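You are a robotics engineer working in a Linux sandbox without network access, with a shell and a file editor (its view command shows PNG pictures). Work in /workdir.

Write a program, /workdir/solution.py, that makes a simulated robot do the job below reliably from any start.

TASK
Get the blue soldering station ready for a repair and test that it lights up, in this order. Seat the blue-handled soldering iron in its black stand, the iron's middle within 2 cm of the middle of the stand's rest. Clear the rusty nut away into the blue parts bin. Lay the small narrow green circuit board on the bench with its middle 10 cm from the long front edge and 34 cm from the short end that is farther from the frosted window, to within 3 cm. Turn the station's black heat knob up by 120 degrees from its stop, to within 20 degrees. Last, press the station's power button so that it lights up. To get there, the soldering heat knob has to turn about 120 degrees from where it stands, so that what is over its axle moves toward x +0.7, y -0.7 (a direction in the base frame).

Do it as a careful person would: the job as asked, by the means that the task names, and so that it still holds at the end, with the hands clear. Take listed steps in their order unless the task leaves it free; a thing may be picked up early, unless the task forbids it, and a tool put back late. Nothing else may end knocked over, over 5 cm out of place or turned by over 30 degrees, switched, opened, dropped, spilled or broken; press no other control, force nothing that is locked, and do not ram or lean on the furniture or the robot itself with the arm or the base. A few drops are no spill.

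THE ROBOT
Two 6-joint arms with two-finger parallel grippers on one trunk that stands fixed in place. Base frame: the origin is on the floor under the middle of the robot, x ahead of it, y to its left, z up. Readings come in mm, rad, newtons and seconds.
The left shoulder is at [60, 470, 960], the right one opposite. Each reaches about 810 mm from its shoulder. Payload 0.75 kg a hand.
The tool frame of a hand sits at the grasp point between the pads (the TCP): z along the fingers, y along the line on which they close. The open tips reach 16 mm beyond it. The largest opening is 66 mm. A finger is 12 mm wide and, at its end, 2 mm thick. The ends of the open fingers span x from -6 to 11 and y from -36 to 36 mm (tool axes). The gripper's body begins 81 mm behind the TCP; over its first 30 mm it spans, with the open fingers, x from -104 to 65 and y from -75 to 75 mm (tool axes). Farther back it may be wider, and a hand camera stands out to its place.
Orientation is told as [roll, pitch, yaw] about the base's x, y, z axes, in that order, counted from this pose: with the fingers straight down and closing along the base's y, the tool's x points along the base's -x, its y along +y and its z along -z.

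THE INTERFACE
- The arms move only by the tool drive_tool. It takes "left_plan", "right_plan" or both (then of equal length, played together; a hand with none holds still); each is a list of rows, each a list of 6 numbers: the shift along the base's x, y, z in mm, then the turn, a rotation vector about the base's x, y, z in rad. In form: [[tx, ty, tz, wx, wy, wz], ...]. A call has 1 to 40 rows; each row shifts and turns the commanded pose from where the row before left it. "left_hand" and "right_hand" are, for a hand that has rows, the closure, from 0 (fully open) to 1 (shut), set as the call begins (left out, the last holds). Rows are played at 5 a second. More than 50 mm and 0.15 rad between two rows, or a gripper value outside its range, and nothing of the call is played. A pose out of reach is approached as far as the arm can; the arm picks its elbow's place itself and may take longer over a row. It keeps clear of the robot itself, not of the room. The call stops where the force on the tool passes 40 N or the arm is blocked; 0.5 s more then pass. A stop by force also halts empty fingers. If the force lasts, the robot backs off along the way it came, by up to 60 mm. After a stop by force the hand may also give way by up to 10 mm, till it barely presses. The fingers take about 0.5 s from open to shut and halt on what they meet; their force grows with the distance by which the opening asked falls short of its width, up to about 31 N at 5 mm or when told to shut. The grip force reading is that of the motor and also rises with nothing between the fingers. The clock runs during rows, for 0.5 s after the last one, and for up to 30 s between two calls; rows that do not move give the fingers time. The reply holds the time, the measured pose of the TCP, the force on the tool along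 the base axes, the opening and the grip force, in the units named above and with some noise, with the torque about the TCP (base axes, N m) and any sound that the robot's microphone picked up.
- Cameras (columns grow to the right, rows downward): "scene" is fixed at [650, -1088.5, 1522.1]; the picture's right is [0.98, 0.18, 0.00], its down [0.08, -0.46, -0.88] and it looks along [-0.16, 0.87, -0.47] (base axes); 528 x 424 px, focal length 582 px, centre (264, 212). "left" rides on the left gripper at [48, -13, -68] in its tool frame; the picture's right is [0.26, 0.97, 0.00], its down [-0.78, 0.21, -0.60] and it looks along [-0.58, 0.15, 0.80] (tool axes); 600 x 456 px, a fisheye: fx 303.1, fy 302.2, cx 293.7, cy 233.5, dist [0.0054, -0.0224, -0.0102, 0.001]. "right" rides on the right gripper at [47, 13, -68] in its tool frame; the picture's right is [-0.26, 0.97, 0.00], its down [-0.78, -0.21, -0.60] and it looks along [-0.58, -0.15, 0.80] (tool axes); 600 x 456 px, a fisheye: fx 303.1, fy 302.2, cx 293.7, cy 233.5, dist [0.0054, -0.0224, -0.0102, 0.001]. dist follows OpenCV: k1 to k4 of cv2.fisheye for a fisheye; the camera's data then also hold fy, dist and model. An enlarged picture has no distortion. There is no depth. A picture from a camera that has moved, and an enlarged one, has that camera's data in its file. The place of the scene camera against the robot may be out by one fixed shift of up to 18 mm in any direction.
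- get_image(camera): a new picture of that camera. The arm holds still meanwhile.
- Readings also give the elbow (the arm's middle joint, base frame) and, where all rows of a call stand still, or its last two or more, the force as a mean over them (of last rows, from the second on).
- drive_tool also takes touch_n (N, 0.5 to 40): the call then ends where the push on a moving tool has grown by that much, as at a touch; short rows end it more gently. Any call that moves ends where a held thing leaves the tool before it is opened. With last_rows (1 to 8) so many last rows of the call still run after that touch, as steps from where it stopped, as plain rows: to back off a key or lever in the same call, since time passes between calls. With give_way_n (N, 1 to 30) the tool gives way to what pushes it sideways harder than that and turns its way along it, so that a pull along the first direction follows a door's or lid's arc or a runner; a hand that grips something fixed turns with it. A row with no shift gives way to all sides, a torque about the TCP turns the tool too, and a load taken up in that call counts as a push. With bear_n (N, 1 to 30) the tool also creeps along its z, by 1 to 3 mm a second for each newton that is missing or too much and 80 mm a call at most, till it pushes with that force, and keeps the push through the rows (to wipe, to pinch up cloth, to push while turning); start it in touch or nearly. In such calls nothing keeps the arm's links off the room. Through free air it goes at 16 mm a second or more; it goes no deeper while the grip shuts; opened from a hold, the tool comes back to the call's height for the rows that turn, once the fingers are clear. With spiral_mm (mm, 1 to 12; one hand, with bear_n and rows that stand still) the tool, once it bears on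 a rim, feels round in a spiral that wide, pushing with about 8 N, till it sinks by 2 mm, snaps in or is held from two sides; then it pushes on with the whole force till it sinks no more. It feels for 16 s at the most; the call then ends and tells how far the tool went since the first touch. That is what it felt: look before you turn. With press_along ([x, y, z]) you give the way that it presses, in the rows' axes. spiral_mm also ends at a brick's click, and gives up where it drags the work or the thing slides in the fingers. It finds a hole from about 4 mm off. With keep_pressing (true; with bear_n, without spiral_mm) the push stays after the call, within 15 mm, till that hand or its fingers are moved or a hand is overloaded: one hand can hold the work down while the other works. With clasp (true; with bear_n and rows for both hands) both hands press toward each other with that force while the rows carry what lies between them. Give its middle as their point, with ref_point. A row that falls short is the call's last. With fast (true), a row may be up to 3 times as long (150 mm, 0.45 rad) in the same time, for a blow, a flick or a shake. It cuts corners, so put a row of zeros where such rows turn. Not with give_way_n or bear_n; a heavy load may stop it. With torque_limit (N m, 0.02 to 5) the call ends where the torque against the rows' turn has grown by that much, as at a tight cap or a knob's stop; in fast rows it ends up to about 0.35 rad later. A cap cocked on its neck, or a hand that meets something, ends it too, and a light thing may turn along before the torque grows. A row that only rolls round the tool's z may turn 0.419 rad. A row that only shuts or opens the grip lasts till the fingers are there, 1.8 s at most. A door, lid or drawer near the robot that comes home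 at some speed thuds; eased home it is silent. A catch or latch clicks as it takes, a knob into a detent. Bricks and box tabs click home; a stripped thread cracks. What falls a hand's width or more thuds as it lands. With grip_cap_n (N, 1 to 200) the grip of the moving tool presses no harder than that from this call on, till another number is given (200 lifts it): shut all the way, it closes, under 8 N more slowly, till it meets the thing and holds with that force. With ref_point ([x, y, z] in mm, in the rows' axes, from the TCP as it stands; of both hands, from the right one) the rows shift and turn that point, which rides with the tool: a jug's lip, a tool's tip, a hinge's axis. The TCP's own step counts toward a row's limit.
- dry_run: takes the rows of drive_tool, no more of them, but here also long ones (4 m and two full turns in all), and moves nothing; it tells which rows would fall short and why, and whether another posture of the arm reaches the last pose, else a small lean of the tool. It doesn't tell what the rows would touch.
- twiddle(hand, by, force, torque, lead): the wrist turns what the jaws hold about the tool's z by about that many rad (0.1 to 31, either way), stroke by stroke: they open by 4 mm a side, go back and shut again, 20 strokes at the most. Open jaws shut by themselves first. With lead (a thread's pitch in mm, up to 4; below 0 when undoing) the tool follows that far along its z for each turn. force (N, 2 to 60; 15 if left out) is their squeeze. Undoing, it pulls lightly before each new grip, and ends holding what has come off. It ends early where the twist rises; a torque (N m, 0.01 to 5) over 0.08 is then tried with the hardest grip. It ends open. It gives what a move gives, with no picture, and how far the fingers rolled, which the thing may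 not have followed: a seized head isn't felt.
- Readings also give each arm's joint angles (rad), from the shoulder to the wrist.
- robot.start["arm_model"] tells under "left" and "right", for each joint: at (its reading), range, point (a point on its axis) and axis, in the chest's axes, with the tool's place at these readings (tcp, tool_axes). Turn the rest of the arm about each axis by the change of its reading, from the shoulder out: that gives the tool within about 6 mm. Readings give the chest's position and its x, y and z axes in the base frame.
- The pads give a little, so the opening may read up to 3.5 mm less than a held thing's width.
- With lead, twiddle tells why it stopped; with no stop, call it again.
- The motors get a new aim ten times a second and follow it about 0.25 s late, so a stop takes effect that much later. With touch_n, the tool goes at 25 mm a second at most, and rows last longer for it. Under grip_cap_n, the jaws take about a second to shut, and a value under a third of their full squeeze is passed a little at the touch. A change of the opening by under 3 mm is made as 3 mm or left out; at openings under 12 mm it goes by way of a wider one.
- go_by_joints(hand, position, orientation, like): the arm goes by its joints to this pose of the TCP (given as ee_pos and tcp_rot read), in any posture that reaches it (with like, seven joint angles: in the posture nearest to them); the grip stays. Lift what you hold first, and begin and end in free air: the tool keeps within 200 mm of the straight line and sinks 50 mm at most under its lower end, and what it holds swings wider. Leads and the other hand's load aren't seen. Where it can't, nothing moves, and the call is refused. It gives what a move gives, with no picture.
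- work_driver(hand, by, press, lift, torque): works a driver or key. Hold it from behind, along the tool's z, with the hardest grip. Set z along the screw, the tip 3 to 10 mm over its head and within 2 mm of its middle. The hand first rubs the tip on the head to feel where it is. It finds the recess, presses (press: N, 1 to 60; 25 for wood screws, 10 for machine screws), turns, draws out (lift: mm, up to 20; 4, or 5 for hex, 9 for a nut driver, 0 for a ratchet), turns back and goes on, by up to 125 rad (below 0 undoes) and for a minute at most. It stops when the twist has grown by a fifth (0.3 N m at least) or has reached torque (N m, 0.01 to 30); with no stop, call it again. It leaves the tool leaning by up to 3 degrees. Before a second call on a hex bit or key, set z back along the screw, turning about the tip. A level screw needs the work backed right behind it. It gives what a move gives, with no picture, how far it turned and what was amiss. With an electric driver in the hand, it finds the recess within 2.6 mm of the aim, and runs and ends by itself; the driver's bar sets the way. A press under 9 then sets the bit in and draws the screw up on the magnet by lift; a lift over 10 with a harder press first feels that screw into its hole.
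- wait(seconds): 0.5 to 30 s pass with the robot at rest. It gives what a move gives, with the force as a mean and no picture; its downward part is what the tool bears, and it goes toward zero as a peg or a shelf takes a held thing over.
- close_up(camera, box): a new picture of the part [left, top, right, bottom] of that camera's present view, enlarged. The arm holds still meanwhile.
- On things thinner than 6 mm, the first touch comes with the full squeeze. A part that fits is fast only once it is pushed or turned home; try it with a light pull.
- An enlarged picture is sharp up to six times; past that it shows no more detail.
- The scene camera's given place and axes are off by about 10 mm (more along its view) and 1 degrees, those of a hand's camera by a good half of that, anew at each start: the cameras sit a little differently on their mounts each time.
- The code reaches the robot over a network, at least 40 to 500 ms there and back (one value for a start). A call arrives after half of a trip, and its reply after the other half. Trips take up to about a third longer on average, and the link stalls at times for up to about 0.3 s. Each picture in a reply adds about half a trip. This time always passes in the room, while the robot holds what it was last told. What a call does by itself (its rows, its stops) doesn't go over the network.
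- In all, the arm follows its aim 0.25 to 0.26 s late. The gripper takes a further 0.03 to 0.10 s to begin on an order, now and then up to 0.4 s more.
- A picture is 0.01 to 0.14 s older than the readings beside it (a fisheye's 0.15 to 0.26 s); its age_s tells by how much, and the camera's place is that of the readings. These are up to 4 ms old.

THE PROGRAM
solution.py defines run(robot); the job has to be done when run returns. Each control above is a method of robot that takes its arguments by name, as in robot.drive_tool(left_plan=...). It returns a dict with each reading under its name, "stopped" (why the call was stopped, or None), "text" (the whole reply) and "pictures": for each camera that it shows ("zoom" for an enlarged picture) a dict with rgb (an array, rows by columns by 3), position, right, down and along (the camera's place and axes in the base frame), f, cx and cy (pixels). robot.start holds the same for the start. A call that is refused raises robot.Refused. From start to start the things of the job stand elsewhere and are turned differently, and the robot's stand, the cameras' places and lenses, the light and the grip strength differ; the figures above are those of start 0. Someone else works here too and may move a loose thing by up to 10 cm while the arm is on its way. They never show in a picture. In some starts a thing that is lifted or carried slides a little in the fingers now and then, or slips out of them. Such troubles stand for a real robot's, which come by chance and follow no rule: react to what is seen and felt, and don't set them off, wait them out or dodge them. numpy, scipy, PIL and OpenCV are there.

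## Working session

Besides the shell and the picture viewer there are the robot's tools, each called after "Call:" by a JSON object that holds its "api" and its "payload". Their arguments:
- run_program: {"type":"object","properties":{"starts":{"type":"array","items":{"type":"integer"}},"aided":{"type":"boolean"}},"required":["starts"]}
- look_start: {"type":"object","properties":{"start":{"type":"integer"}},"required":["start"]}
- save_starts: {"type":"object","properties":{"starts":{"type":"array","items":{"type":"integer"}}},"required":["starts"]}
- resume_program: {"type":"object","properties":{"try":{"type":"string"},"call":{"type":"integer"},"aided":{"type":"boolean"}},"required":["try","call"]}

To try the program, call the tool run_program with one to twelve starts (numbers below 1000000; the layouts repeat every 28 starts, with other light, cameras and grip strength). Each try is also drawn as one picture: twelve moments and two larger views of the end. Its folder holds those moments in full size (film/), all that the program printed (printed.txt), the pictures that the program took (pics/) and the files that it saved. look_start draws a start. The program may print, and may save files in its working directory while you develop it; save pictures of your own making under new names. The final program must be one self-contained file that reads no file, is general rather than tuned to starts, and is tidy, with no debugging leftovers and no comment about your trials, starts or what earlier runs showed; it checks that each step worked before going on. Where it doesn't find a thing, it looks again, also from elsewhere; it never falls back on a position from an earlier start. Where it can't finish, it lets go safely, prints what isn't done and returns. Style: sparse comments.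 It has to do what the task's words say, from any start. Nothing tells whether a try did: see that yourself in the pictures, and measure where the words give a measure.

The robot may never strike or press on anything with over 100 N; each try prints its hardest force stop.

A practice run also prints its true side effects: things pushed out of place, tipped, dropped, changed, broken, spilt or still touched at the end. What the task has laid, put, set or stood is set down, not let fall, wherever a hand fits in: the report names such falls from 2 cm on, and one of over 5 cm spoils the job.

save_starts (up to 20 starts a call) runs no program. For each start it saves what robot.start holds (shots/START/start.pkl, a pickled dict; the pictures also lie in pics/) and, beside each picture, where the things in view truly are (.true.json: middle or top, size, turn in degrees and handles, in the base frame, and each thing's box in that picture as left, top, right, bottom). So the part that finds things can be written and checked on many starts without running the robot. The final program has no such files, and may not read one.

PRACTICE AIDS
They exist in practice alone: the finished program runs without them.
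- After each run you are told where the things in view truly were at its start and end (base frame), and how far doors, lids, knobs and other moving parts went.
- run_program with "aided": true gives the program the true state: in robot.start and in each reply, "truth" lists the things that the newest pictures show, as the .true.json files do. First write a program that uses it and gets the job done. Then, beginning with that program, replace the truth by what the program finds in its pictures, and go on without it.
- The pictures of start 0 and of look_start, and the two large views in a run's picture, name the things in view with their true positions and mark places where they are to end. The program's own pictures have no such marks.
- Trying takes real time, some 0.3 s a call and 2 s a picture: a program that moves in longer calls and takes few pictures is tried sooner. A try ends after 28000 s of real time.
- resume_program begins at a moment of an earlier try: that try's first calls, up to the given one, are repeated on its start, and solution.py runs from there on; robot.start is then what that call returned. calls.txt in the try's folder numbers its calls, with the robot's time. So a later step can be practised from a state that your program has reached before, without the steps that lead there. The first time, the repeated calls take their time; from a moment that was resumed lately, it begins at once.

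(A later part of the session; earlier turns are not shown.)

```bash
cd /workdir; cat src/e_cell.py
```

```text
# ---------------------------------------------------------------- the workplace

NAMES = {IRON: "iron", STAND: "stand", NUT: "nut", BOARD: "circuit board", BIN: "bin", STATION: "station"}
# The height at which a thing is sought in the plan view, and the least quality of a fit that counts.
SOUGHT = {IRON: (11, 0.4), STAND: (8, 0.6), NUT: (6, 0.35), BOARD: (7, 0.5), BIN: (50, 0.55), STATION: (95, 0.5)}
# Places to look from, in rounds: how far before the station, to its left and over the bench, and the hand's turn.
SURVEY = [[(235, -60, 195, 0), (130, 30, 180, 0), (240, 150, 190, 0), (170, 235, 180, 0.25)],
          [(290, 220, 220, -0.4), (280, 40, 220, 0.4)], [(200, -120, 200, 0.5), (200, 80, 170, -0.5)]]
# Bench places from which every part of the lead shows at least three times: along, deep, the hand's turn in degrees, height.
SCAN = [(200, 0, 70, 200), (20, 0, 90, 200), (80, 100, 110, 200), (200, 150, 130, 250), (200, 200, 50, 200), (20, 200, 50, 200)]
MISLEADING = {IRON: (STATION, BIN), STAND: (IRON,)}
FORMS = {NUT: (NUT, NUT_ON_EDGE), BOARD: (BOARD, BOARD_UPTURNED)}


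class Way:
    """A pose of the hand, the opening for it, and the offset from which it is approached in a straight line."""

    def __init__(self, cost, p, R, gap, back, swing=(0, 0, 0)):
        self.cost, self.p, self.R, self.gap, self.back, self.swing = cost, p, R, gap, back, np.array(swing, float)

    def at(self, share):
        return self.p + share * self.back, Rotation.from_rotvec(share * self.swing).as_matrix() @ self.R

    def follow(self, old, new):
        """Keep the pose relative to a thing that turns out to stand elsewhere."""
        alike = [new.R @ rz(2 * np.pi * k / new.shape.sides) @ old.R.T for k in range(new.shape.sides)]
        swing = max(alike, key=np.trace)
        self.p, self.R = new.p + swing @ (self.p - old.p), swing @ self.R

    def allow_for(self, old, new):
        """Keep the load's pose although it turns out to lie differently in the hand."""
        goal = old.held_by(self.p, self.R)
        self.R = goal.R @ new.R.T
        self.p = goal.p - self.R @ new.p


def strain(q):
    return 15 * max(0, 0.85 - q[2]) + 20 * max(0, q[4] - 2.05) + 10 * max(0, 0.5 - q[4])


class Workplace:
    """What is known of the bench, and how the arms get about on it."""

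    def __init__(self, robot):
        self.robot = robot
        self.left, self.right = Arm(robot, "left"), Arm(robot, "right")
        self.things, self.views, self.lead = {}, [], None
        self.corner = self.axes = self.grain = self.home = None
        self.loose, self.missing, self.working = [BIN, STAND, IRON, NUT, BOARD], [], self.right

    def spot(self, along, deep, high=0.0):
        return self.corner + self.axes @ [along, deep, high]

    def heading(self, degrees):
        """A direction counted from the bench's front edge."""
        return bearing(self.axes[:, 0]) + np.radians(degrees)

    def vantage(self, arm, point, heading, height=180):
        """The most upright hand that looks at this point of the bench from that height."""
        point = np.array([*point[:2], TOP])
        outward = unit((point - SHOULDER[arm.side]) * [1, 1, 0])
        for bend, swing, tilt in itertools.product((0.75, 0.45), (0, 0.4, -0.4), degrees(0, 48, 3)):
            R = turn(np.cross(outward, UP), tilt) @ hand_rot(heading + swing)
            q = arm.solve(point - R @ [-20, 0, height / np.cos(tilt)], R)
            if q is not None and q[2] > bend and q[4] < 2.1 and (arm.load is None or abs(q[5] - arm.q[5]) < 2):
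                return q
        raise Trouble("a place to look from is out of reach")

    def sight_station(self, arm):
        """Look round from high up till the station shows."""
        shots = []
        for x, y, heading in ((350, -200, 45), (350, -200, 10), (350, -200, 80), (420, -280, 45), (330, -100, 25)):
            arm.jump(np.array([x, y, 1170.0]), hand_rot(np.radians(heading)))
            shots.append(arm.snap())
            arm.camera.learn_tint([shot[0] for shot in shots])
            station = search(STATION, [arm.view(shots[-1])], lambda X: True, SOUGHT[STATION][0])
            if station and station.quality > SOUGHT[STATION][1]:
                return station, shots[-1]
        raise Trouble("the station is not in sight")

    def survey(self):
        """Map the bench's grain and find its edges, with more pictures if the first ones do not do."""
        arm = self.right
        station, *shots = self.sight_station(arm)
        facing = bearing(station.R[:, 0])
        for places in SURVEY:
            for out, aside, high, swing in places:
                arm.follow(arm.glide(arm.q, self.vantage(arm, station.world([-out, aside, 0]), facing + swing, high)))
                shots.append(arm.snap())
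            if not arm.calibrate(shots):
                continue
            self.views, n = [arm.view(shot) for shot in shots], len(shots)
            shared = np.kron(np.ones((n, n)), offset_doubt(arm.side, arm.read, 0.05, 3))
            if align(self.views, shared + np.eye(6 * n) * 0.004**2, (25, 8, 4))[1] < 0.4:
                continue
            station = fit(station, self.views)
            if bench := find_bench(self.views, station):
                break
        else:
            raise Trouble("the bench cannot be made out")
        arm.offset, arm.doubt, arm.checked_at = self.views[-1].offset, np.eye(6) * 0.003**2, arm.read
        self.grain, self.things[STATION], (self.corner, self.axes) = merge_grain(self.views), station, bench
        for shape in self.loose:
            self.find(shape, self.views)

    def wake_left(self):
        """Calibrate the left camera and find its place on the bench's map."""
        arm = self.left
        self.hand_over(arm)
        arm.jump(np.array([350, 250, 1170.0]), hand_rot(-np.pi / 4))
        shots = [arm.snap()]
        for place, swing, high in (((30, 230), 0, 205), ((70, 110), 15, 180), ((110, 170), -25, 190), ((60, 60), 45, 210)):
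            arm.follow(arm.glide(arm.q, self.vantage(arm, self.spot(*place), self.heading(swing), high)))
            shots.append(arm.snap())
            if len(shots) > 2 and arm.calibrate(shots):
                views = [view for view in map(arm.view, shots[:0:-1]) if self.locate(arm, view)]
                if len(views) > 1:
                    self.views += views
                    return
        raise Trouble("the left camera does not know the bench")

    def locate(self, arm, view):
        moved = np.linalg.norm(view.q - arm.checked_at)
        doubt = arm.doubt + offset_doubt(arm.side, view.q, 0.003 + 0.012 * moved, 0.7 + 2.5 * moved)
        known = np.trace(arm.doubt) < 0.04**2
        for reaches in [(10, 4)] * int(known) + [(45, 12, 4)]:
            view.place(arm.offset)
            new_doubt, agreed = align([view], doubt, reaches, self.grain)
            if agreed > 0.4:
                arm.offset, arm.doubt, arm.checked_at = view.offset, new_doubt, view.q
                return True
        view.place(arm.offset)
        return False

    def look(self, arm):
        view = arm.view(arm.snap())
        self.locate(arm, view)
        if arm.load is not None:
            self.check_load(arm, view)
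            view = without(view, [arm.load.held_by(*arm.pose)])
        self.views.append(view)
        return view

    def check_load(self, arm, view):
        """See how far the load has slid or swung between the pads; one picture does not tell how deep it lies."""
        (p, R), shape = arm.pose, arm.load.shape
        guess = arm.load.held_by(p, R)
        moves = [[*R[:, 0], 0, 0, 0], [*np.cross(R[:, 1], guess.p - p) / 50, *R[:, 1] / 50]]
        thing, still = (fit(guess, [self.apart(view, shape)], moves[:1 if shape.kind is NUT else 2], step) for step in (4.0, 0.0))
        if thing.quality > SOUGHT[shape.kind][1] and thing.seen > 0.3 and thing.score > 1.04 * still.score:
            arm.load = Thing(shape, (thing.p - p) @ R, R.T @ thing.R, quality=thing.quality)

    def apart(self, view, shape):
        """The view without the things that could pass for this one, or that lie on it."""
        return without(view, [self.things[other] for other in MISLEADING.get(shape, ()) if other in self.things])

    def find(self, shape, views, reach=160):
        """Update a thing that stands on the bench, within reach of its last place, from these views; whether it was seen."""
        height, least = SOUGHT[shape]
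        old, deepest = self.things.get(shape), 520 if shape is BIN else 380
        views = [self.apart(view, shape) for view in views]
        others = [self.things[other] for other in (STATION, BIN) if other in self.things and other is not shape]

        def allowed(X):
            at = (X - self.corner) @ self.axes
            inside = (at[..., 0] > -10) & (at[..., 0] < 600) & (at[..., 1] > -10) & (at[..., 1] < deepest)
            near = np.any([np.linalg.norm(X - view.p, axis=-1) < 360 + 2 * shape.radius for view in views], 0)
            if old:
                near &= np.linalg.norm((X - old.p)[..., :2], axis=-1) < reach
            return inside & near & ~np.any([np.all([hidden_by(t, view.p, X) for view in views], 0) for t in others], 0)

        if shape is IRON and old and self.home and np.linalg.norm(old.p - self.things[STAND].p) < 110:
            thing = fit_raised(old, self.things[STAND], views)
            if thing.p[2] > TOP + 17:
                if thing.quality > 0.6 and thing.seen > 0.3:
                    self.things[IRON] = thing
                if thing is self.things[IRON] or len(views) == 1:
                    return thing is self.things[IRON]
        for form in sorted(FORMS.get(shape, [shape]), key=lambda form: bool(old) and form is not old.shape):
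            guess = old and Thing(form, [*old.p[:2], TOP + form.height], rz(bearing(old.R[:, 0])))
            thing = guess and fit(guess, views)
            still = old and np.linalg.norm(thing.p - guess.p) < 8
            found = [thing] if old and thing.seen > (0.12 if still else 0.5) else []
            if not found or not still or thing.quality < least + 0.15:
                thing = search(form, views, allowed, height)
                found += [thing] if thing and thing.seen > 0.5 and allowed(thing.p) else []
            if shape in (STAND, IRON) and self.home:
                found = [thing if thing.R[:, 0] @ old.R[:, 0] > 0 else reverse(thing, views) for thing in found]
            if found := [thing for thing in found if thing.quality > least]:
                thing = max(found, key=lambda thing: thing.score)
                self.things[shape] = headed(thing, views) if shape is IRON and not self.home else thing
                return True
        return False

    def hunt(self, arm, shape):
        """Look for a thing from more and more places."""
        views, facing = [], bearing(-arm.pose[1][:, 0]) if arm.load else self.heading(90 if arm is self.right else 0)
        places = [self.things[shape].p + rz(facing) @ [0, s * (40 + 0.65 * shape.radius), 0] for s in (-1, 1) if shape in self.things]
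        places += [self.spot(*place) for place in ((100, 60), (100, 190), (300, 50), (280, 190), (450, 120))[:5 if arm is self.right else 2]]
        for place, swing in zip(places, itertools.cycle((0.2, -0.2))):
            self.travel(arm, self.vantage(arm, place, facing + swing))
            views.append(self.look(arm))
            if self.find(shape, views[-2:], 160 if len(views) < 3 else np.inf):
                return
        raise Trouble(f"the {NAMES[shape]} is not in sight")

    def scan(self, keep=False):
        """Look over the bench afresh, and trace the lead."""
        arm, self.views = self.right, self.views if keep else []
        arm.set_gap(OPEN)
        for along, deep, swing, high in SCAN:
            self.travel(arm, self.vantage(arm, self.spot(along, deep), self.heading(swing), high), floor=140)
            self.look(arm)
        self.missing = [shape for shape in self.loose if not self.find(shape, self.views)]
        X = trace_lead(self.views, self.corner, self.axes, list(self.things.values()))
        X = X[distance_to(self.things[STATION], X, [((0, -70, -30), (300, 55, 200))]) > 0]
        if IRON not in self.missing:
            X = np.concatenate([X, self.things[IRON].world(np.outer(np.arange(-125, -102, 4), [1, 0, 0]))])
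        self.lead = cKDTree(X) if len(X) else None

    def make_sure(self, *shapes):
        for shape in shapes:
            if shape in self.missing:
                self.hunt(self.right, shape)

    def near_lead(self, thing):
        """How near to a thing the lead passes, seen from above."""
        if self.lead is None:
            return np.inf
        return distance_to(thing, self.lead.data * [1, 1, 0] + thing.p[2] * UP).min()

    def snare(self, p, R, gap):
        """From 0 to 1, how surely the lead runs between the fingers, so that the closed hand would carry it off."""
        if self.lead is None:
            return 0
        X, width = (self.lead.data - p) @ R, np.where(self.lead.data[:, 2] < TOP + 9, 10, 14)
        between = (np.abs(X[:, 1]) < gap / 2 + 3) & (X[:, 2] > -75) & (X[:, 2] < 20)
        return min(1, (width - np.abs(X[:, 0] - 4.5))[between].max(initial=0) / 6)

    def shove(self, start, end):
        """How far fingers that go this way over the bench would push the lead before them."""
        X, low = np.linspace(start, end, 16), self.lead.data[self.lead.data[:, 2] < TOP + 45]
        distance = np.linalg.norm((X[:, None] - low)[..., :2], axis=-1).min(1, initial=50)
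        hit = distance < min(distance[0] - 2, 14)
        return np.linalg.norm(end - X[hit.argmax()]) * hit.any()

    def balls(self, arm, path, gap):
        balls = hand_balls(arm.side, round(gap))
        if arm.load is not None:
            held = np.concatenate([padded(low, high, min(high - low) / 2) for low, high in arm.load.shape.solids])
            balls = np.concatenate([balls, np.c_[arm.load.world(held[:, :3]), held[:, 3]]])
        links = [chain(arm.side, q) for q in path]
        X = np.array([np.concatenate([p + balls[:, :3] @ R.T, np.linspace(wrist, elbow, 7)]) for elbow, wrist, p, R in links])
        return X, np.r_[balls[:, 3], [35] * 7], len(hand_balls(arm.side, round(gap)))

    def clearance(self, arm, path, gap, skip=(), rests_on=(), floor=None):
        """For each pose, the least distance to solid things, and that to the lead."""
        X, radius, own = self.balls(arm, path, gap)
        height = X[..., 2] - radius - TOP
        bulky = radius > 7.5
        bulky[own:-7] = False
        solid = height[:, bulky].min(1)
        far_end = np.maximum(490 - (X - self.corner) @ self.axes[:, 0] - radius, height - 50)
        solid = np.minimum(solid, far_end[:, bulky].min(1))
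        for shape, thing in self.things.items():
            if shape not in skip and (arm.load is None or shape is not arm.load.shape.kind):
                distance = distance_to(thing, X, thing.shape.solids[int(shape is floor):]) - radius
                solid = np.minimum(solid, (distance[:, :own] if shape in rests_on else distance).min(1))
        lead = np.full(len(X), 30.0)
        if self.lead is not None and (arm.load is None or arm.load.shape not in (IRON, STAND)):
            lead = np.minimum(lead, (self.lead.query(X, distance_upper_bound=65)[0] - radius).min(1))
        return solid, lead

    def crowding(self, arm, path, gap, **contacts):
        solid, lead = (distance.min() for distance in self.clearance(arm, path, gap, **contacts))
        return max(0, 14 - solid) ** 2 / 10 + 40 * (solid < 0) + 1.3 * max(0, 9 - lead)

    def best_way(self, arm, ways, **contacts):
        """The cheapest of the ways, counting in the arm's strain and what the hand would come near."""
        ranked, best = [], None
        for way in ways:
            q = arm.solve(way.p, way.R)
            if q is not None:
                way.cost += strain(q) + (40 * self.snare(way.p, way.R, way.gap) if arm.load is None else 0)
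                ranked.append((way, q))
        for way, q in sorted(ranked, key=lambda pair: pair[0].cost):
            if best and way.cost >= best.cost:
                break
            path = [arm.solve(*way.at(share)) for share in np.linspace(0, 1, 2 + int(np.linalg.norm(way.back) / 13))]
            if any(q is None for q in path) or best and way.cost + self.crowding(arm, [q], way.gap, **contacts) >= best.cost:
                continue
            way.cost += max(self.crowding(arm, path, way.gap, **contacts), self.crowding(arm, [q], min(way.gap, 20), **contacts))
            best = way if not best or way.cost < best.cost else best
        return best

    def park(self, arm):
        self.travel(arm, nearest(arm.side, SHOULDER[arm.side] * [1, 0.9, 1] + [290, 0, 185], hand_rot(0)), floor=140)

    def hand_over(self, arm):
        """Take the other hand out of this one's way."""
        if self.working is not arm:
            self.park(self.working)
            self.working = arm

    def travel(self, arm, goal, within=np.inf, floor=0):
        """Go to these joint angles, swinging up from the shoulder no higher than the way requires."""

        def raised(q, level):
            for _ in range(3):
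                X, radius, _ = self.balls(arm, [q], arm.gap)
                lack = TOP + level - (X[0, :, 2] - radius).min()
                q = q - [0, max(lack, 0) / np.hypot(*(X[0, 0] - SHOULDER[arm.side])[:2]), 0, 0, 0, 0]
            return q

        self.hand_over(arm)
        for _ in range(1 if arm.load else 3):
            start, routes = arm.q, []
            for level in [level for level in (12, 35, 60, 85, 110, 140, 170, 200) if level >= floor]:
                middle = [raised(q, level) for q in [start] + arm.glide(start, goal)]
                path = arm.glide(start, middle[0], 15) + middle + arm.glide(middle[-1], goal, 15)
                solid, lead = self.clearance(arm, path, arm.gap)
                lack = max(0, min(16, solid[0] - 1, solid[-1] - 1) - solid.min()) * 3
                lack += max(0, min(12, lead[0] - 1, lead[-1] - 1) - lead.min())
                routes.append((lack + level / 100, path))
                if lack == 0:
                    break
            stopped = arm.follow(min(routes, key=lambda route: route[0])[1], within)
            if not stopped or self.lost(arm):
                return
        raise Trouble(f"the {arm.side} arm is held up: {stopped}")

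    def approach(self, arm, way):
        self.travel(arm, nearest(arm.side, *way.at(1)), within=5)

    def lost(self, arm):
        return arm.load is not None and (arm.gap < 5 and arm.load.shape is not STAND or arm.squeeze < 5)

    def straight(self, arm, *poses, step=8, **options):
        path, start = [], arm.pose
        for pose in poses:
            path += arm.line(start, pose, step) or arm.glide(path[-1] if path else arm.q, nearest(arm.side, *pose), step)
            start = pose
        return arm.follow(path, **options)
```

```bash
cd /workdir; cat src/d_arm.py src/a_kin.py; cat dev/wrap.py
```

```text
# ---------------------------------------------------------------- arms

LOWER, UPPER_LIMIT = np.array([-2.5, -1.5, 0.33, -2.6, 0.25, -2.9]), np.array([2.5, 1.19, 2.7, 2.6, 2.16, 2.9])
OPEN = 66.0


def eased(n):
    t = np.arange(1, n + 1) / n
    return 0.4 * t + 0.6 * t * t * (3 - 2 * t)


def span(first, second):
    """Distance and angle between two poses."""
    return np.linalg.norm(first[0] - second[0]), np.linalg.norm(rotvec(first[1] @ second[1].T))


class Arm:
    """Moves to true poses: it allows for the joints' offsets, found by the camera, and for their friction."""

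    def __init__(self, robot, side):
        self.robot, self.side = robot, side
        self.camera = Camera(robot.start["pictures"][side], read_pose(side, robot.start))
        self.clicks = 0
        self.note(robot.start)
        self.aim, self.adrift, self.closure = self.read, True, 0.0
        self.offset, self.doubt, self.checked_at = np.zeros(6), offset_doubt(side, self.read, 0.06, 8), self.read
        self.load = None

    def note(self, reply):
        self.read = ik(self.side, *read_pose(self.side, reply))
        self.gap, self.squeeze = reply[self.side + "_finger_gap"], reply[self.side + "_finger_force"]
        self.clicks += str(reply.get("heard")).count("click")

    @property
    def q(self):
        return self.read + self.offset

    @property
    def pose(self):
        return fk(self.side, self.q)

    def solve(self, p, R):
        q = ik(self.side, np.asarray(p, float), R)
        return q if q is not None and (q - self.offset > LOWER).all() and (q - self.offset < UPPER_LIMIT).all() else None

    def slack(self, q):
        """By how much each joint stays above its command when it last moved up, and when it last moved down."""
        lever = sum(np.hypot(*(p - SHOULDER[self.side])[:2]) for p in chain(self.side, q)[:3]) / 300
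        return np.array([[-2.6, 3.5 * lever - 9.4, 2, -2, -2, -3], [2.6, 8.6 * lever + 10.6, 14, 2, 4, 3]]) / 1000

    def drive(self, aims, **options):
        """Command these joint angles in turn. Returns why the arm stopped short, or None."""
        poses = [fk(self.side, self.aim)]
        for start, end in zip([self.aim, *aims], aims):
            shift, angle = span(fk(self.side, start), fk(self.side, end))
            poses += [fk(self.side, q) for q in np.linspace(start, end, 2 + int(max(shift / 45, angle / 0.13)))[1:]]
        poses += [poses[-1]] * 2
        rows = [[*map(float, b[0] - a[0]), *map(float, rotvec(b[1] @ a[1].T))] for a, b in zip(poses, poses[1:])]
        for k in range(0, len(rows), 40):
            reply = self.robot.drive_tool(**{self.side + "_plan": rows[k:k + 40], self.side + "_hand": self.closure}, **options)
            self.note(reply)
            if reply["stopped"] or "out of reach" in reply["text"]:
                self.aim, self.adrift = self.read - 0.7 * self.slack(self.read).mean(0), True
                return reply["stopped"] or "out of reach"
        self.aim = aims[-1]
        return None

    def follow(self, path, within=np.inf, tries=4, **options):
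        """Go through these true joint angles, and correct till the TCP is within that many mm of the last."""
        path, stops, bias = np.array(path), 0, np.zeros(6)
        while tries:
            q, lag, aims = self.read, self.read - self.aim, []
            for target in path - self.offset:
                limits = self.slack(target) + bias
                lag, q = np.clip(lag - 8 * (target - q), *limits), target
                aims.append(target - lag)
            stopped = self.drive(aims, **options)
            if stopped:
                # In a stretched arm friction alone can read as too much force, so such a stop earns a few more tries.
                stops += 1
                if stops > 4 or self.read[2] > 0.76 or "passed its limit" not in stopped:
                    return stopped
                path, within = path[np.linalg.norm(path - self.q, axis=1).argmin():], min(within, 4)
                continue
            pinned, error = np.isclose(lag, limits).any(0), span(self.pose, fk(self.side, path[-1]))[0]
            if self.adrift:
                # After a stop the command is not known; the way the arm comes to rest tells it.
                self.aim, self.adrift = self.aim + pinned * (self.read - q), error > 3 or not pinned[1]
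            else:
                bias = bias + 0.7 * pinned * (self.read - q)
            if error < within:
                break
            path, tries = path[-1:], tries - 1
        return None

    def glide(self, start, end, step=25):
        shift, angle = span(fk(self.side, start), fk(self.side, end))
        n = 1 + int(1.3 * max(shift / step, angle / 0.1, np.abs(end - start).max() / 0.13))
        return list(start + eased(n)[:, None] * (end - start))

    def line(self, start, end, step=8):
        """Joint angles along the straight way between two poses, or None if some are out of reach."""
        shift, angle = span(start, end)
        swing = rotvec(end[1] @ start[1].T)
        path = [self.solve(start[0] + t * (end[0] - start[0]), Rotation.from_rotvec(t * swing).as_matrix() @ start[1])
                for t in eased(1 + int(max(shift / step, angle / 0.06)))]
        return None if any(q is None for q in path) else path

    def jump(self, p, R):
        angles = Rotation.from_matrix(R @ DOWN).as_euler("xyz")
        self.robot.go_by_joints(hand=self.side, position=[*map(float, p)], orientation=[*map(float, angles)])
        self.note(self.robot.wait(seconds=0.5))
        self.aim, self.adrift = ik(self.side, np.asarray(p, float), R), False

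    def set_gap(self, gap):
        self.closure = float(np.clip(1 - gap / OPEN, 0, 1))
        self.drive([self.aim] * 3)

    def snap(self):
        return self.robot.get_image(camera=self.side)["pictures"][self.side]["rgb"], self.read, self.gap

    def calibrate(self, shots):
        images = [shot[0] for shot in shots]
        self.camera.learn_tint(images)
        return self.camera.calibrate(images, np.mean([shot[2] for shot in shots]))

    def view(self, shot):
        return View(self.side, self.camera, *shot, self.offset)


def padded(low, high, radius):
    """Balls that fill a box: centres and radii."""
    axes = []
    for a, b in zip(low, high):
        inset = min(radius, (b - a) / 2)
        axes.append(np.linspace(a + inset, b - inset, 1 + int(np.ceil((b - a - 2 * inset) / (1.3 * radius + 2)))))
    return np.array([(*centre, radius) for centre in itertools.product(*axes)])


@functools.lru_cache(maxsize=None)
def hand_balls(side, gap):
    y = 13 if side == "right" else -13
    balls = [padded((-23, -75, -96), (31, 75, -70), 11), [(54, y, -78, 13), (38, y, -85, 12)],
             padded((-112, -24, -135), (-64, 24, -93), 14), padded((-64, -24, -135), (22, 24, -98), 17),
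             [(0, 0, z, 32) for z in (-150, -175, -200)]]
    for z in (15, 12, 8, 3, -3, -10, -18, -27, -37, -48, -60):
        x0, x1, y0, y1 = (np.interp(-z, -FINGER[:, 0], column) for column in FINGER.T[1:])
        slab = padded((x0, y0 + gap / 2, z), (x1, y1 + gap / 2, z), min((y1 - y0) / 2, 7))
        balls += [slab, slab * [1, -1, 1, 1]]
    return np.concatenate(balls)
"""Ready the soldering station: iron into its stand, nut into the bin, board to its place, heat up, power on."""
import contextlib
import copy
import functools
import itertools

import cv2
import numpy as np
from scipy.optimize import least_squares
from scipy.sparse.csgraph import connected_components, minimum_spanning_tree
from scipy.spatial import cKDTree
from scipy.spatial.transform import Rotation

TOP = 900.0
UP = np.array([0.0, 0.0, 1.0])


class Trouble(Exception):
    pass


def unit(v):
    return np.asarray(v, float) / np.linalg.norm(v)


def degrees(first, last, step):
    return np.radians(np.arange(first, last + step / 2, step))


def bearing(v):
    return np.arctan2(v[1], v[0])


def turn(axis, angle):
    return Rotation.from_rotvec(unit(axis) * angle).as_matrix()


def rotvec(R):
    return Rotation.from_matrix(R).as_rotvec()


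def rx(a):
    c, s = np.cos(a), np.sin(a)
    return np.array([[1, 0, 0], [0, c, -s], [0, s, c]])


def ry(a):
    c, s = np.cos(a), np.sin(a)
    return np.array([[c, 0, s], [0, 1, 0], [-s, 0, c]])


def rz(a):
    c, s = np.cos(a), np.sin(a)
    return np.array([[c, -s, 0], [s, c, 0], [0, 0, 1]])


# ---------------------------------------------------------------- kinematics

DOWN = np.diag([-1.0, 1.0, -1.0])
SHOULDER = {"left": np.array([60, 470, 960.0]), "right": np.array([60, -470, 960.0])}
UPPER, KINK, FORE, HAND = np.hypot(60, 300), np.arctan2(60, 300), 300.0, 199.8


def hand_rot(heading, tilt=0.0):
    return rz(heading) @ ry(-tilt) @ DOWN


def chain(side, q):
    """Elbow, wrist, TCP and tool axes."""
    elbow = SHOULDER[side] + rz(q[0]) @ ry(q[1] + KINK) @ [0, 0, UPPER]
    fore = rz(q[0]) @ ry(q[1] + q[2] - np.pi / 2)
    wrist = elbow + fore[:, 0] * FORE
    R = fore @ rx(q[3]) @ ry(q[4]) @ rx(q[5]) @ ry(np.pi / 2)
    return elbow, wrist, wrist + R[:, 2] * HAND, R


def fk(side, q):
    return chain(side, q)[2:]


def ik(side, p, R):
    w = p - R[:, 2] * HAND - SHOULDER[side]
    cos = (w @ w - UPPER**2 - FORE**2) / (2 * UPPER * FORE)
    if cos >= 1:
        return None
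    bend, q0 = np.arccos(cos), np.arctan2(w[1], w[0])
    q1 = np.arctan2(np.hypot(w[0], w[1]), w[2]) - np.arctan2(FORE * np.sin(bend), UPPER + FORE * cos) - KINK
    M = (rz(q0) @ ry(q1 + bend + KINK - np.pi / 2)).T @ R @ ry(-np.pi / 2)
    return np.array([q0, q1, bend + KINK, np.arctan2(M[1, 0], -M[2, 0]),
                     np.arccos(np.clip(M[0, 0], -1, 1)), np.arctan2(M[0, 1], M[0, 2])])


def nearest(side, p, R):
    """Joint angles for this pose, drawn in toward the shoulder if the arm is too short."""
    w = p - R[:, 2] * HAND - SHOULDER[side]
    return ik(side, p - w * max(0, 1 - (UPPER + FORE - 3) / np.linalg.norm(w)), R)


def read_pose(side, reply):
    R = Rotation.from_euler("xyz", reply[side + "_tcp_rot"]).as_matrix() @ DOWN
    return np.array(reply[side + "_ee_pos"], float), R


# ===== practice wrapper (not part of the final program)
import pickle as _pk, time as _time, traceback as _tb
np.set_printoptions(precision=1, suppress=True, linewidth=200)
_WATCH=('soldering iron','iron stand','rusty nut','green circuit board')
class _Proxy:
    def __init__(s, robot): s.r=robot; s.start=robot.start; s.Refused=robot.Refused; s.log=[('start',{},s.strip(robot.start))]
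    def strip(s,o):
        o=dict(o); o['pictures']={k:{a:b for a,b in p.items() if a!='rgb'} for k,p in o.get('pictures',{}).items()}; return o
    def __getattr__(s,name):
        def call(**k):
            try: o=getattr(s.r,name)(**k)
            except s.Refused as e:
                s.log.append((name,k,{'refused':str(e)})); print('REFUSED',name,e); raise
            s.log.append((name,k,s.strip(o)))
            if 'truth' in o and name=='get_image': print(len(s.log)-1,'TRUTH',*[f"{t['name'][-12:]} {t.get('centre') or t.get('top')} {t.get('yaw','')} {t.get('foot_top_z','')}" for t in o['truth'] if t['name'] in _WATCH])
            if o.get('stopped'): print(len(s.log)-1,'STOP',o['stopped'][:200],[o.get(h+'_force') for h in ('left','right')])
            return o
        return call
_P=[None]
def _n(): return len(_P[0].log)-1
def _hook(cls,name,after,before=lambda *a,**k:None):
    f=getattr(cls,name)
    def g(*a,**k):
        b=before(*a,**k); r=f(*a,**k); after(r,b,*a,**k); return r
    setattr(cls,name,g)
_hook(Workplace,'locate',lambda r,b,s,arm,view:print(_n(),'locate',arm.side,r,'jump',arm.pose[0]-b[0],np.degrees(rotvec(arm.pose[1]@b[1].T))),lambda s,arm,view:arm.pose)
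def _f(r,b,s,shape,*a):
    t=s.things.get(shape)
    print(_n(),'find',NAMES[shape],r,*(((t.p-s.corner)@s.axes,'yaw %.0f q %.2f seen %.2f'%(np.degrees(np.arctan2(t.R[1,0],t.R[0,0]))+45,t.quality,t.seen)+('' if t.shape is shape else ' FALLEN'),'moved',None if b is None else (t.p-b.p)@s.axes) if t else ()))
_hook(Workplace,'find',_f,lambda s,shape,*a:s.things.get(shape))
def _fo(r,b,s,path,*a,**k):
    print(_n(),'  move',s.side,len(path),'calls',_n()-b,'at',s.pose[0].round(),'err',s.pose[0]-fk(s.side,path[-1])[0],'F',np.round(_P[0].log[-1][2].get(s.side+'_force',0)),'gap %.1f'%s.gap,r or '')
_hook(Arm,'follow',_fo,lambda *a,**k:_n())
_hook(Arm,'set_gap',lambda r,b,s,gap,**k:print(_n(),'  gap',gap,'->',s.gap,s.squeeze))
def _st(r,b,s,arm,*poses,**k): pass
def _way(name):
    def a(w,b,s,*x,**k):
        if w and not _depth: print(_n(),name,'cost %.1f gap %d'%(w.cost,w.gap),'z',w.R[:,2]@s.axes*10,'x',w.R[:,0]@s.axes*10)
    f=getattr(Job,name)
    def g(s,*x,**k):
        _depth.append(1)
        try: w=f(s,*x,**k)
        finally: _depth.pop()
        a(w,None,s); return w
    setattr(Job,name,g)
_depth=[]
for _name in [n for n in vars(Job) if n.endswith('_way')]: _way(_name)
_hook(Job,'iron_offset',lambda r,b,s,*a:print(_n(),'iron_offset',(s.things[IRON].p-s.things[STAND].p)@s.things[STAND].R,'strayed %.0f'%s.strayed(s.things[STAND]),s.things.get(IRON) and ('q %.2f'%s.things[IRON].quality,'dir',s.things[IRON].R[:,0]@s.things[STAND].R*10)))
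_hook(Workplace,'check_load',lambda r,b,s,arm,view:print(_n(),'load',NAMES[b.shape.kind],'was',b.p,'now',arm.load.p,'turn',np.degrees(rotvec(arm.load.R@b.R.T)),'q %.2f'%arm.load.quality,'KEPT' if arm.load is b else ''),lambda s,arm,view:arm.load)
_hook(Job,'pointer',lambda r,b,s,*a:print(_n(),'pointer',r and np.degrees(r)))
_hook(Job,'lit',lambda r,b,s,*a:print(_n(),'lit',r))
_run=run
def run(robot):
    p=_P[0]=_Proxy(robot); t=_time.time()
    try: _run(p)
    except Exception: print(_tb.format_exc())
    print('calls',len(p.log),'real',round(_time.time()-t),'cpu',round(_time.process_time()))
    _pk.dump(p.log,open('log.pkl','wb'))
_hook(Job,'shows_nut',lambda r,b,s,*a:print(_n(),'shows_nut',r))
for _name in ('make_room','seat_iron','bin_nut','lay_board','turn_knob','switch_on','review','slide','hunt','set_down','move_aside','free_lead','stow','scan','uncover_board'):
    _hook(Job if hasattr(Job,_name) else Workplace,_name,lambda *a,**k:None,lambda *a,_name=_name,**k:print(_n(),'#####',_name,*[NAMES[x] for x in a if isinstance(x,Shape)]))
_hook(Job,'snared',lambda r,b,s,arm:print(_n(),'snared',r,'near %.0f gate %.1f'%(s.near_lead(arm.load.held_by(*arm.pose)),s.snare(*arm.pose,arm.gap+10))))
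_hook(Job,'stays',lambda r,b,s,*a:print(_n(),'stays',r))
```

```bash
cd /workdir; cat dev/p8.py; python3 dev/p8.py 2>&1 | tail -40; cat dev/t.sh; cat dev/seq.py; cat dev/ed.py; cat dev/pics.py
```

```text
exec(open('/workdir/dev/plan.py').read())
for i in range(28):
    j=job(i); st=j.home=j.things[STAND]; j.nose=j.axes@[1,-0.8,0]; j.nose=j.lying(st)[:,0]
    if np.linalg.norm(st.p-120*j.nose-j.things[STATION].world([-10,0,0]))<65: j.nose=-j.nose
    N=j.things[NUT]; j.things[IRON]=seat_at(j,j.nose); w=j.nut_way(j.left,N); r=j.nut_way(j.right,N)
    print(i,B(j,N.p),'tail %.0f bin %.0f'%(j.from_tail(N),distance_to(j.things[BIN],N.p)),c(w),tilt(w),c(r),tilt(r),end=' | ' if i%2==0 else '\n')
0 [ 54. 161.] tail 51 bin 118   5 16   8 11 | 1 [ 30. 174.] tail 38 bin 97   0  0   3 24
2 [ 80. 194.] tail 34 bin 41  11 32   4 24 | 3 [ 31. 154.] tail 56 bin 127   1  8   0  0
4 [ 88. 152.] tail 98 bin 111   3 16   0  0 | 5 [ 78. 237.] tail 65 bin 26  10 33   8 32
6 [ 34. 146.] tail 82 bin 117   0  0   0  0 | 7 [ 69. 175.] tail 135 bin 87   2 16   0  0
8 [ 19. 225.] tail 71 bin 38   3 24  18 41 | 9 [102. 133.] tail 50 bin 130   3 24   0  0
10 [ 49. 165.] tail 121 bin 111   1  8   1  8 | 11 [ 31. 152.] tail 140 bin 121   0  0   2 16
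12 [ 44. 133.] tail 153 bin 120   6 24   1  8 | 13 [10. 42.] tail 186 bin 220   0  0   0  0
14 [ 91. 148.] tail 78 bin 106   3 16   0  0 | 15 [ 90. 168.] tail 53 bin 94  12 32   5  8
16 [146. 180.] tail -1 bin 83  16 41  14 33 | 17 [ 27. 228.] tail 136 bin 34   7 32   3 16
18 [ 13. 181.] tail 87 bin 83   0  0   9 40 | 19 [ 23. 155.] tail 20 bin 135   0  0   6 18
20 [ 52. 235.] tail 57 bin 29   7 32   5 24 | 21 [ 51. 165.] tail 108 bin 98   1  8   1  8
22 [ 46. 161.] tail 108 bin 84   6 24   1  8 | 23 [101. 157.] tail 95 bin 98   3 24   0  0
24 [101. 177.] tail 147 bin 85   3 16   1  8 | 25 [ 67. 208.] tail 104 bin 77   3  8   2 16
26 [ 81. 194.] tail 70 bin 44  12 40   4 24 | 27 [ 95. 236.] tail -1 bin 27  86 33  15 24
#!/bin/bash
# t.sh RUN FROM TO [exclude]: trace with repeated TRUTH lines left out and only changed things shown
/workdir/dev/tr.sh $1 $2 $3 "${4:-move|locate|gap }" | python3 -c "
import sys,re
last={}
for l in sys.stdin:
    if ' TRUTH ' in l:
        o=[]
        for n,v in re.findall(r'(iron|stand|nut|board) (\[[^\]]*\] *-?\d*)',l):
            if last.get(n)!=v: o.append(n+' '+v)
            last[n]=v
        if o: print(l.split()[0],'T',*o)
    else: print(l.rstrip().replace('array','').replace('True','T'))
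"
import sys,glob,re,pickle,numpy as np
for d in [d for a in sys.argv[1:] for d in sorted(glob.glob(f'/workdir/runs/{a}'),key=lambda d:(d.split('_')[0],int(d.split('start')[1])))]:
    out=[];T={}
    for l in open(d+'/trace.txt'):
        if 'TRUTH' in l:
            for n,v,y in re.findall(r'(iron|stand) \[([^\]]*)\] (-?[\d.]+)',l.replace('iron stand','stand')): T[n]=(np.array(eval(v)),float(y))
        m=re.search(r'##### (free_lead|bin_nut|lay_board|turn_knob|switch_on|slide iron|set_down|seat_iron)',l)
        if m: out.append({'free_lead':'FL','bin_nut':'|N','lay_board':'|B','turn_knob':'|K','switch_on':'|S','slide iron':'drag','set_down':'sd','seat_iron':'|I'}[m[1]])
        if 'iron_offset' in l:
            m=re.search(r'iron_offset \[([^\]]*)\]',l); b=np.linalg.norm([float(x) for x in m[1].split()]) if m else -1
            if len(T)==2:
                o=T['iron'][0]-T['stand'][0]; yaw=(T['iron'][1]-T['stand'][1])%180-90
                out.append(f'{np.linalg.norm(o):.0f}({b:.0f})z{o[2]:.0f}'+(f'y{yaw:.0f}' if abs(yaw)>5 else ''))
            else: out.append(f'({b:.0f})')
    print(d.split('/')[-1].replace('start',''),*out)
def sub(f,a,b,n=1):
    f='/workdir/src/'+f if '/' not in f else f
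    s=open(f).read(); assert s.count(a)>=1,(f,a); open(f,'w').write(s.replace(a,b,n))
def between(f,a,b,new):
    f='/workdir/src/'+f if '/' not in f else f
    s=open(f).read(); i=s.index(a); j=s.index(b,i+1) if b else len(s); open(f,'w').write(s[:i]+new+s[j:])
import sys,glob,pickle,os; sys.path.insert(0,'/workdir/dev')
import mont
def pics(run):
    L=pickle.load(open(f'/workdir/runs/{run}/log.pkl','rb')); fs=sorted(f for f in glob.glob(f'/workdir/runs/{run}/pics/*.png') if '/000' not in f)
    return dict(zip([i for i,l in enumerate(L) if i and l[2].get('pictures')],fs)),L
if __name__=='__main__':
    ims=[];lab=[]
    for a in sys.argv[1:]:
        if '_' in a: P,_=pics(a); r=a.split('start')[1]
        else: k=int(a); k=sorted(P)[k] if k<0 else k; ims.append(P[k]); lab.append(f'{r}:{k}')
    mont.mont(ims,min(len(ims),3) if len(ims)<7 else 4,'/workdir/dev/a.png',float(os.environ.get('SC',0.85 if len(ims)<7 else 0.7)),lab)
```

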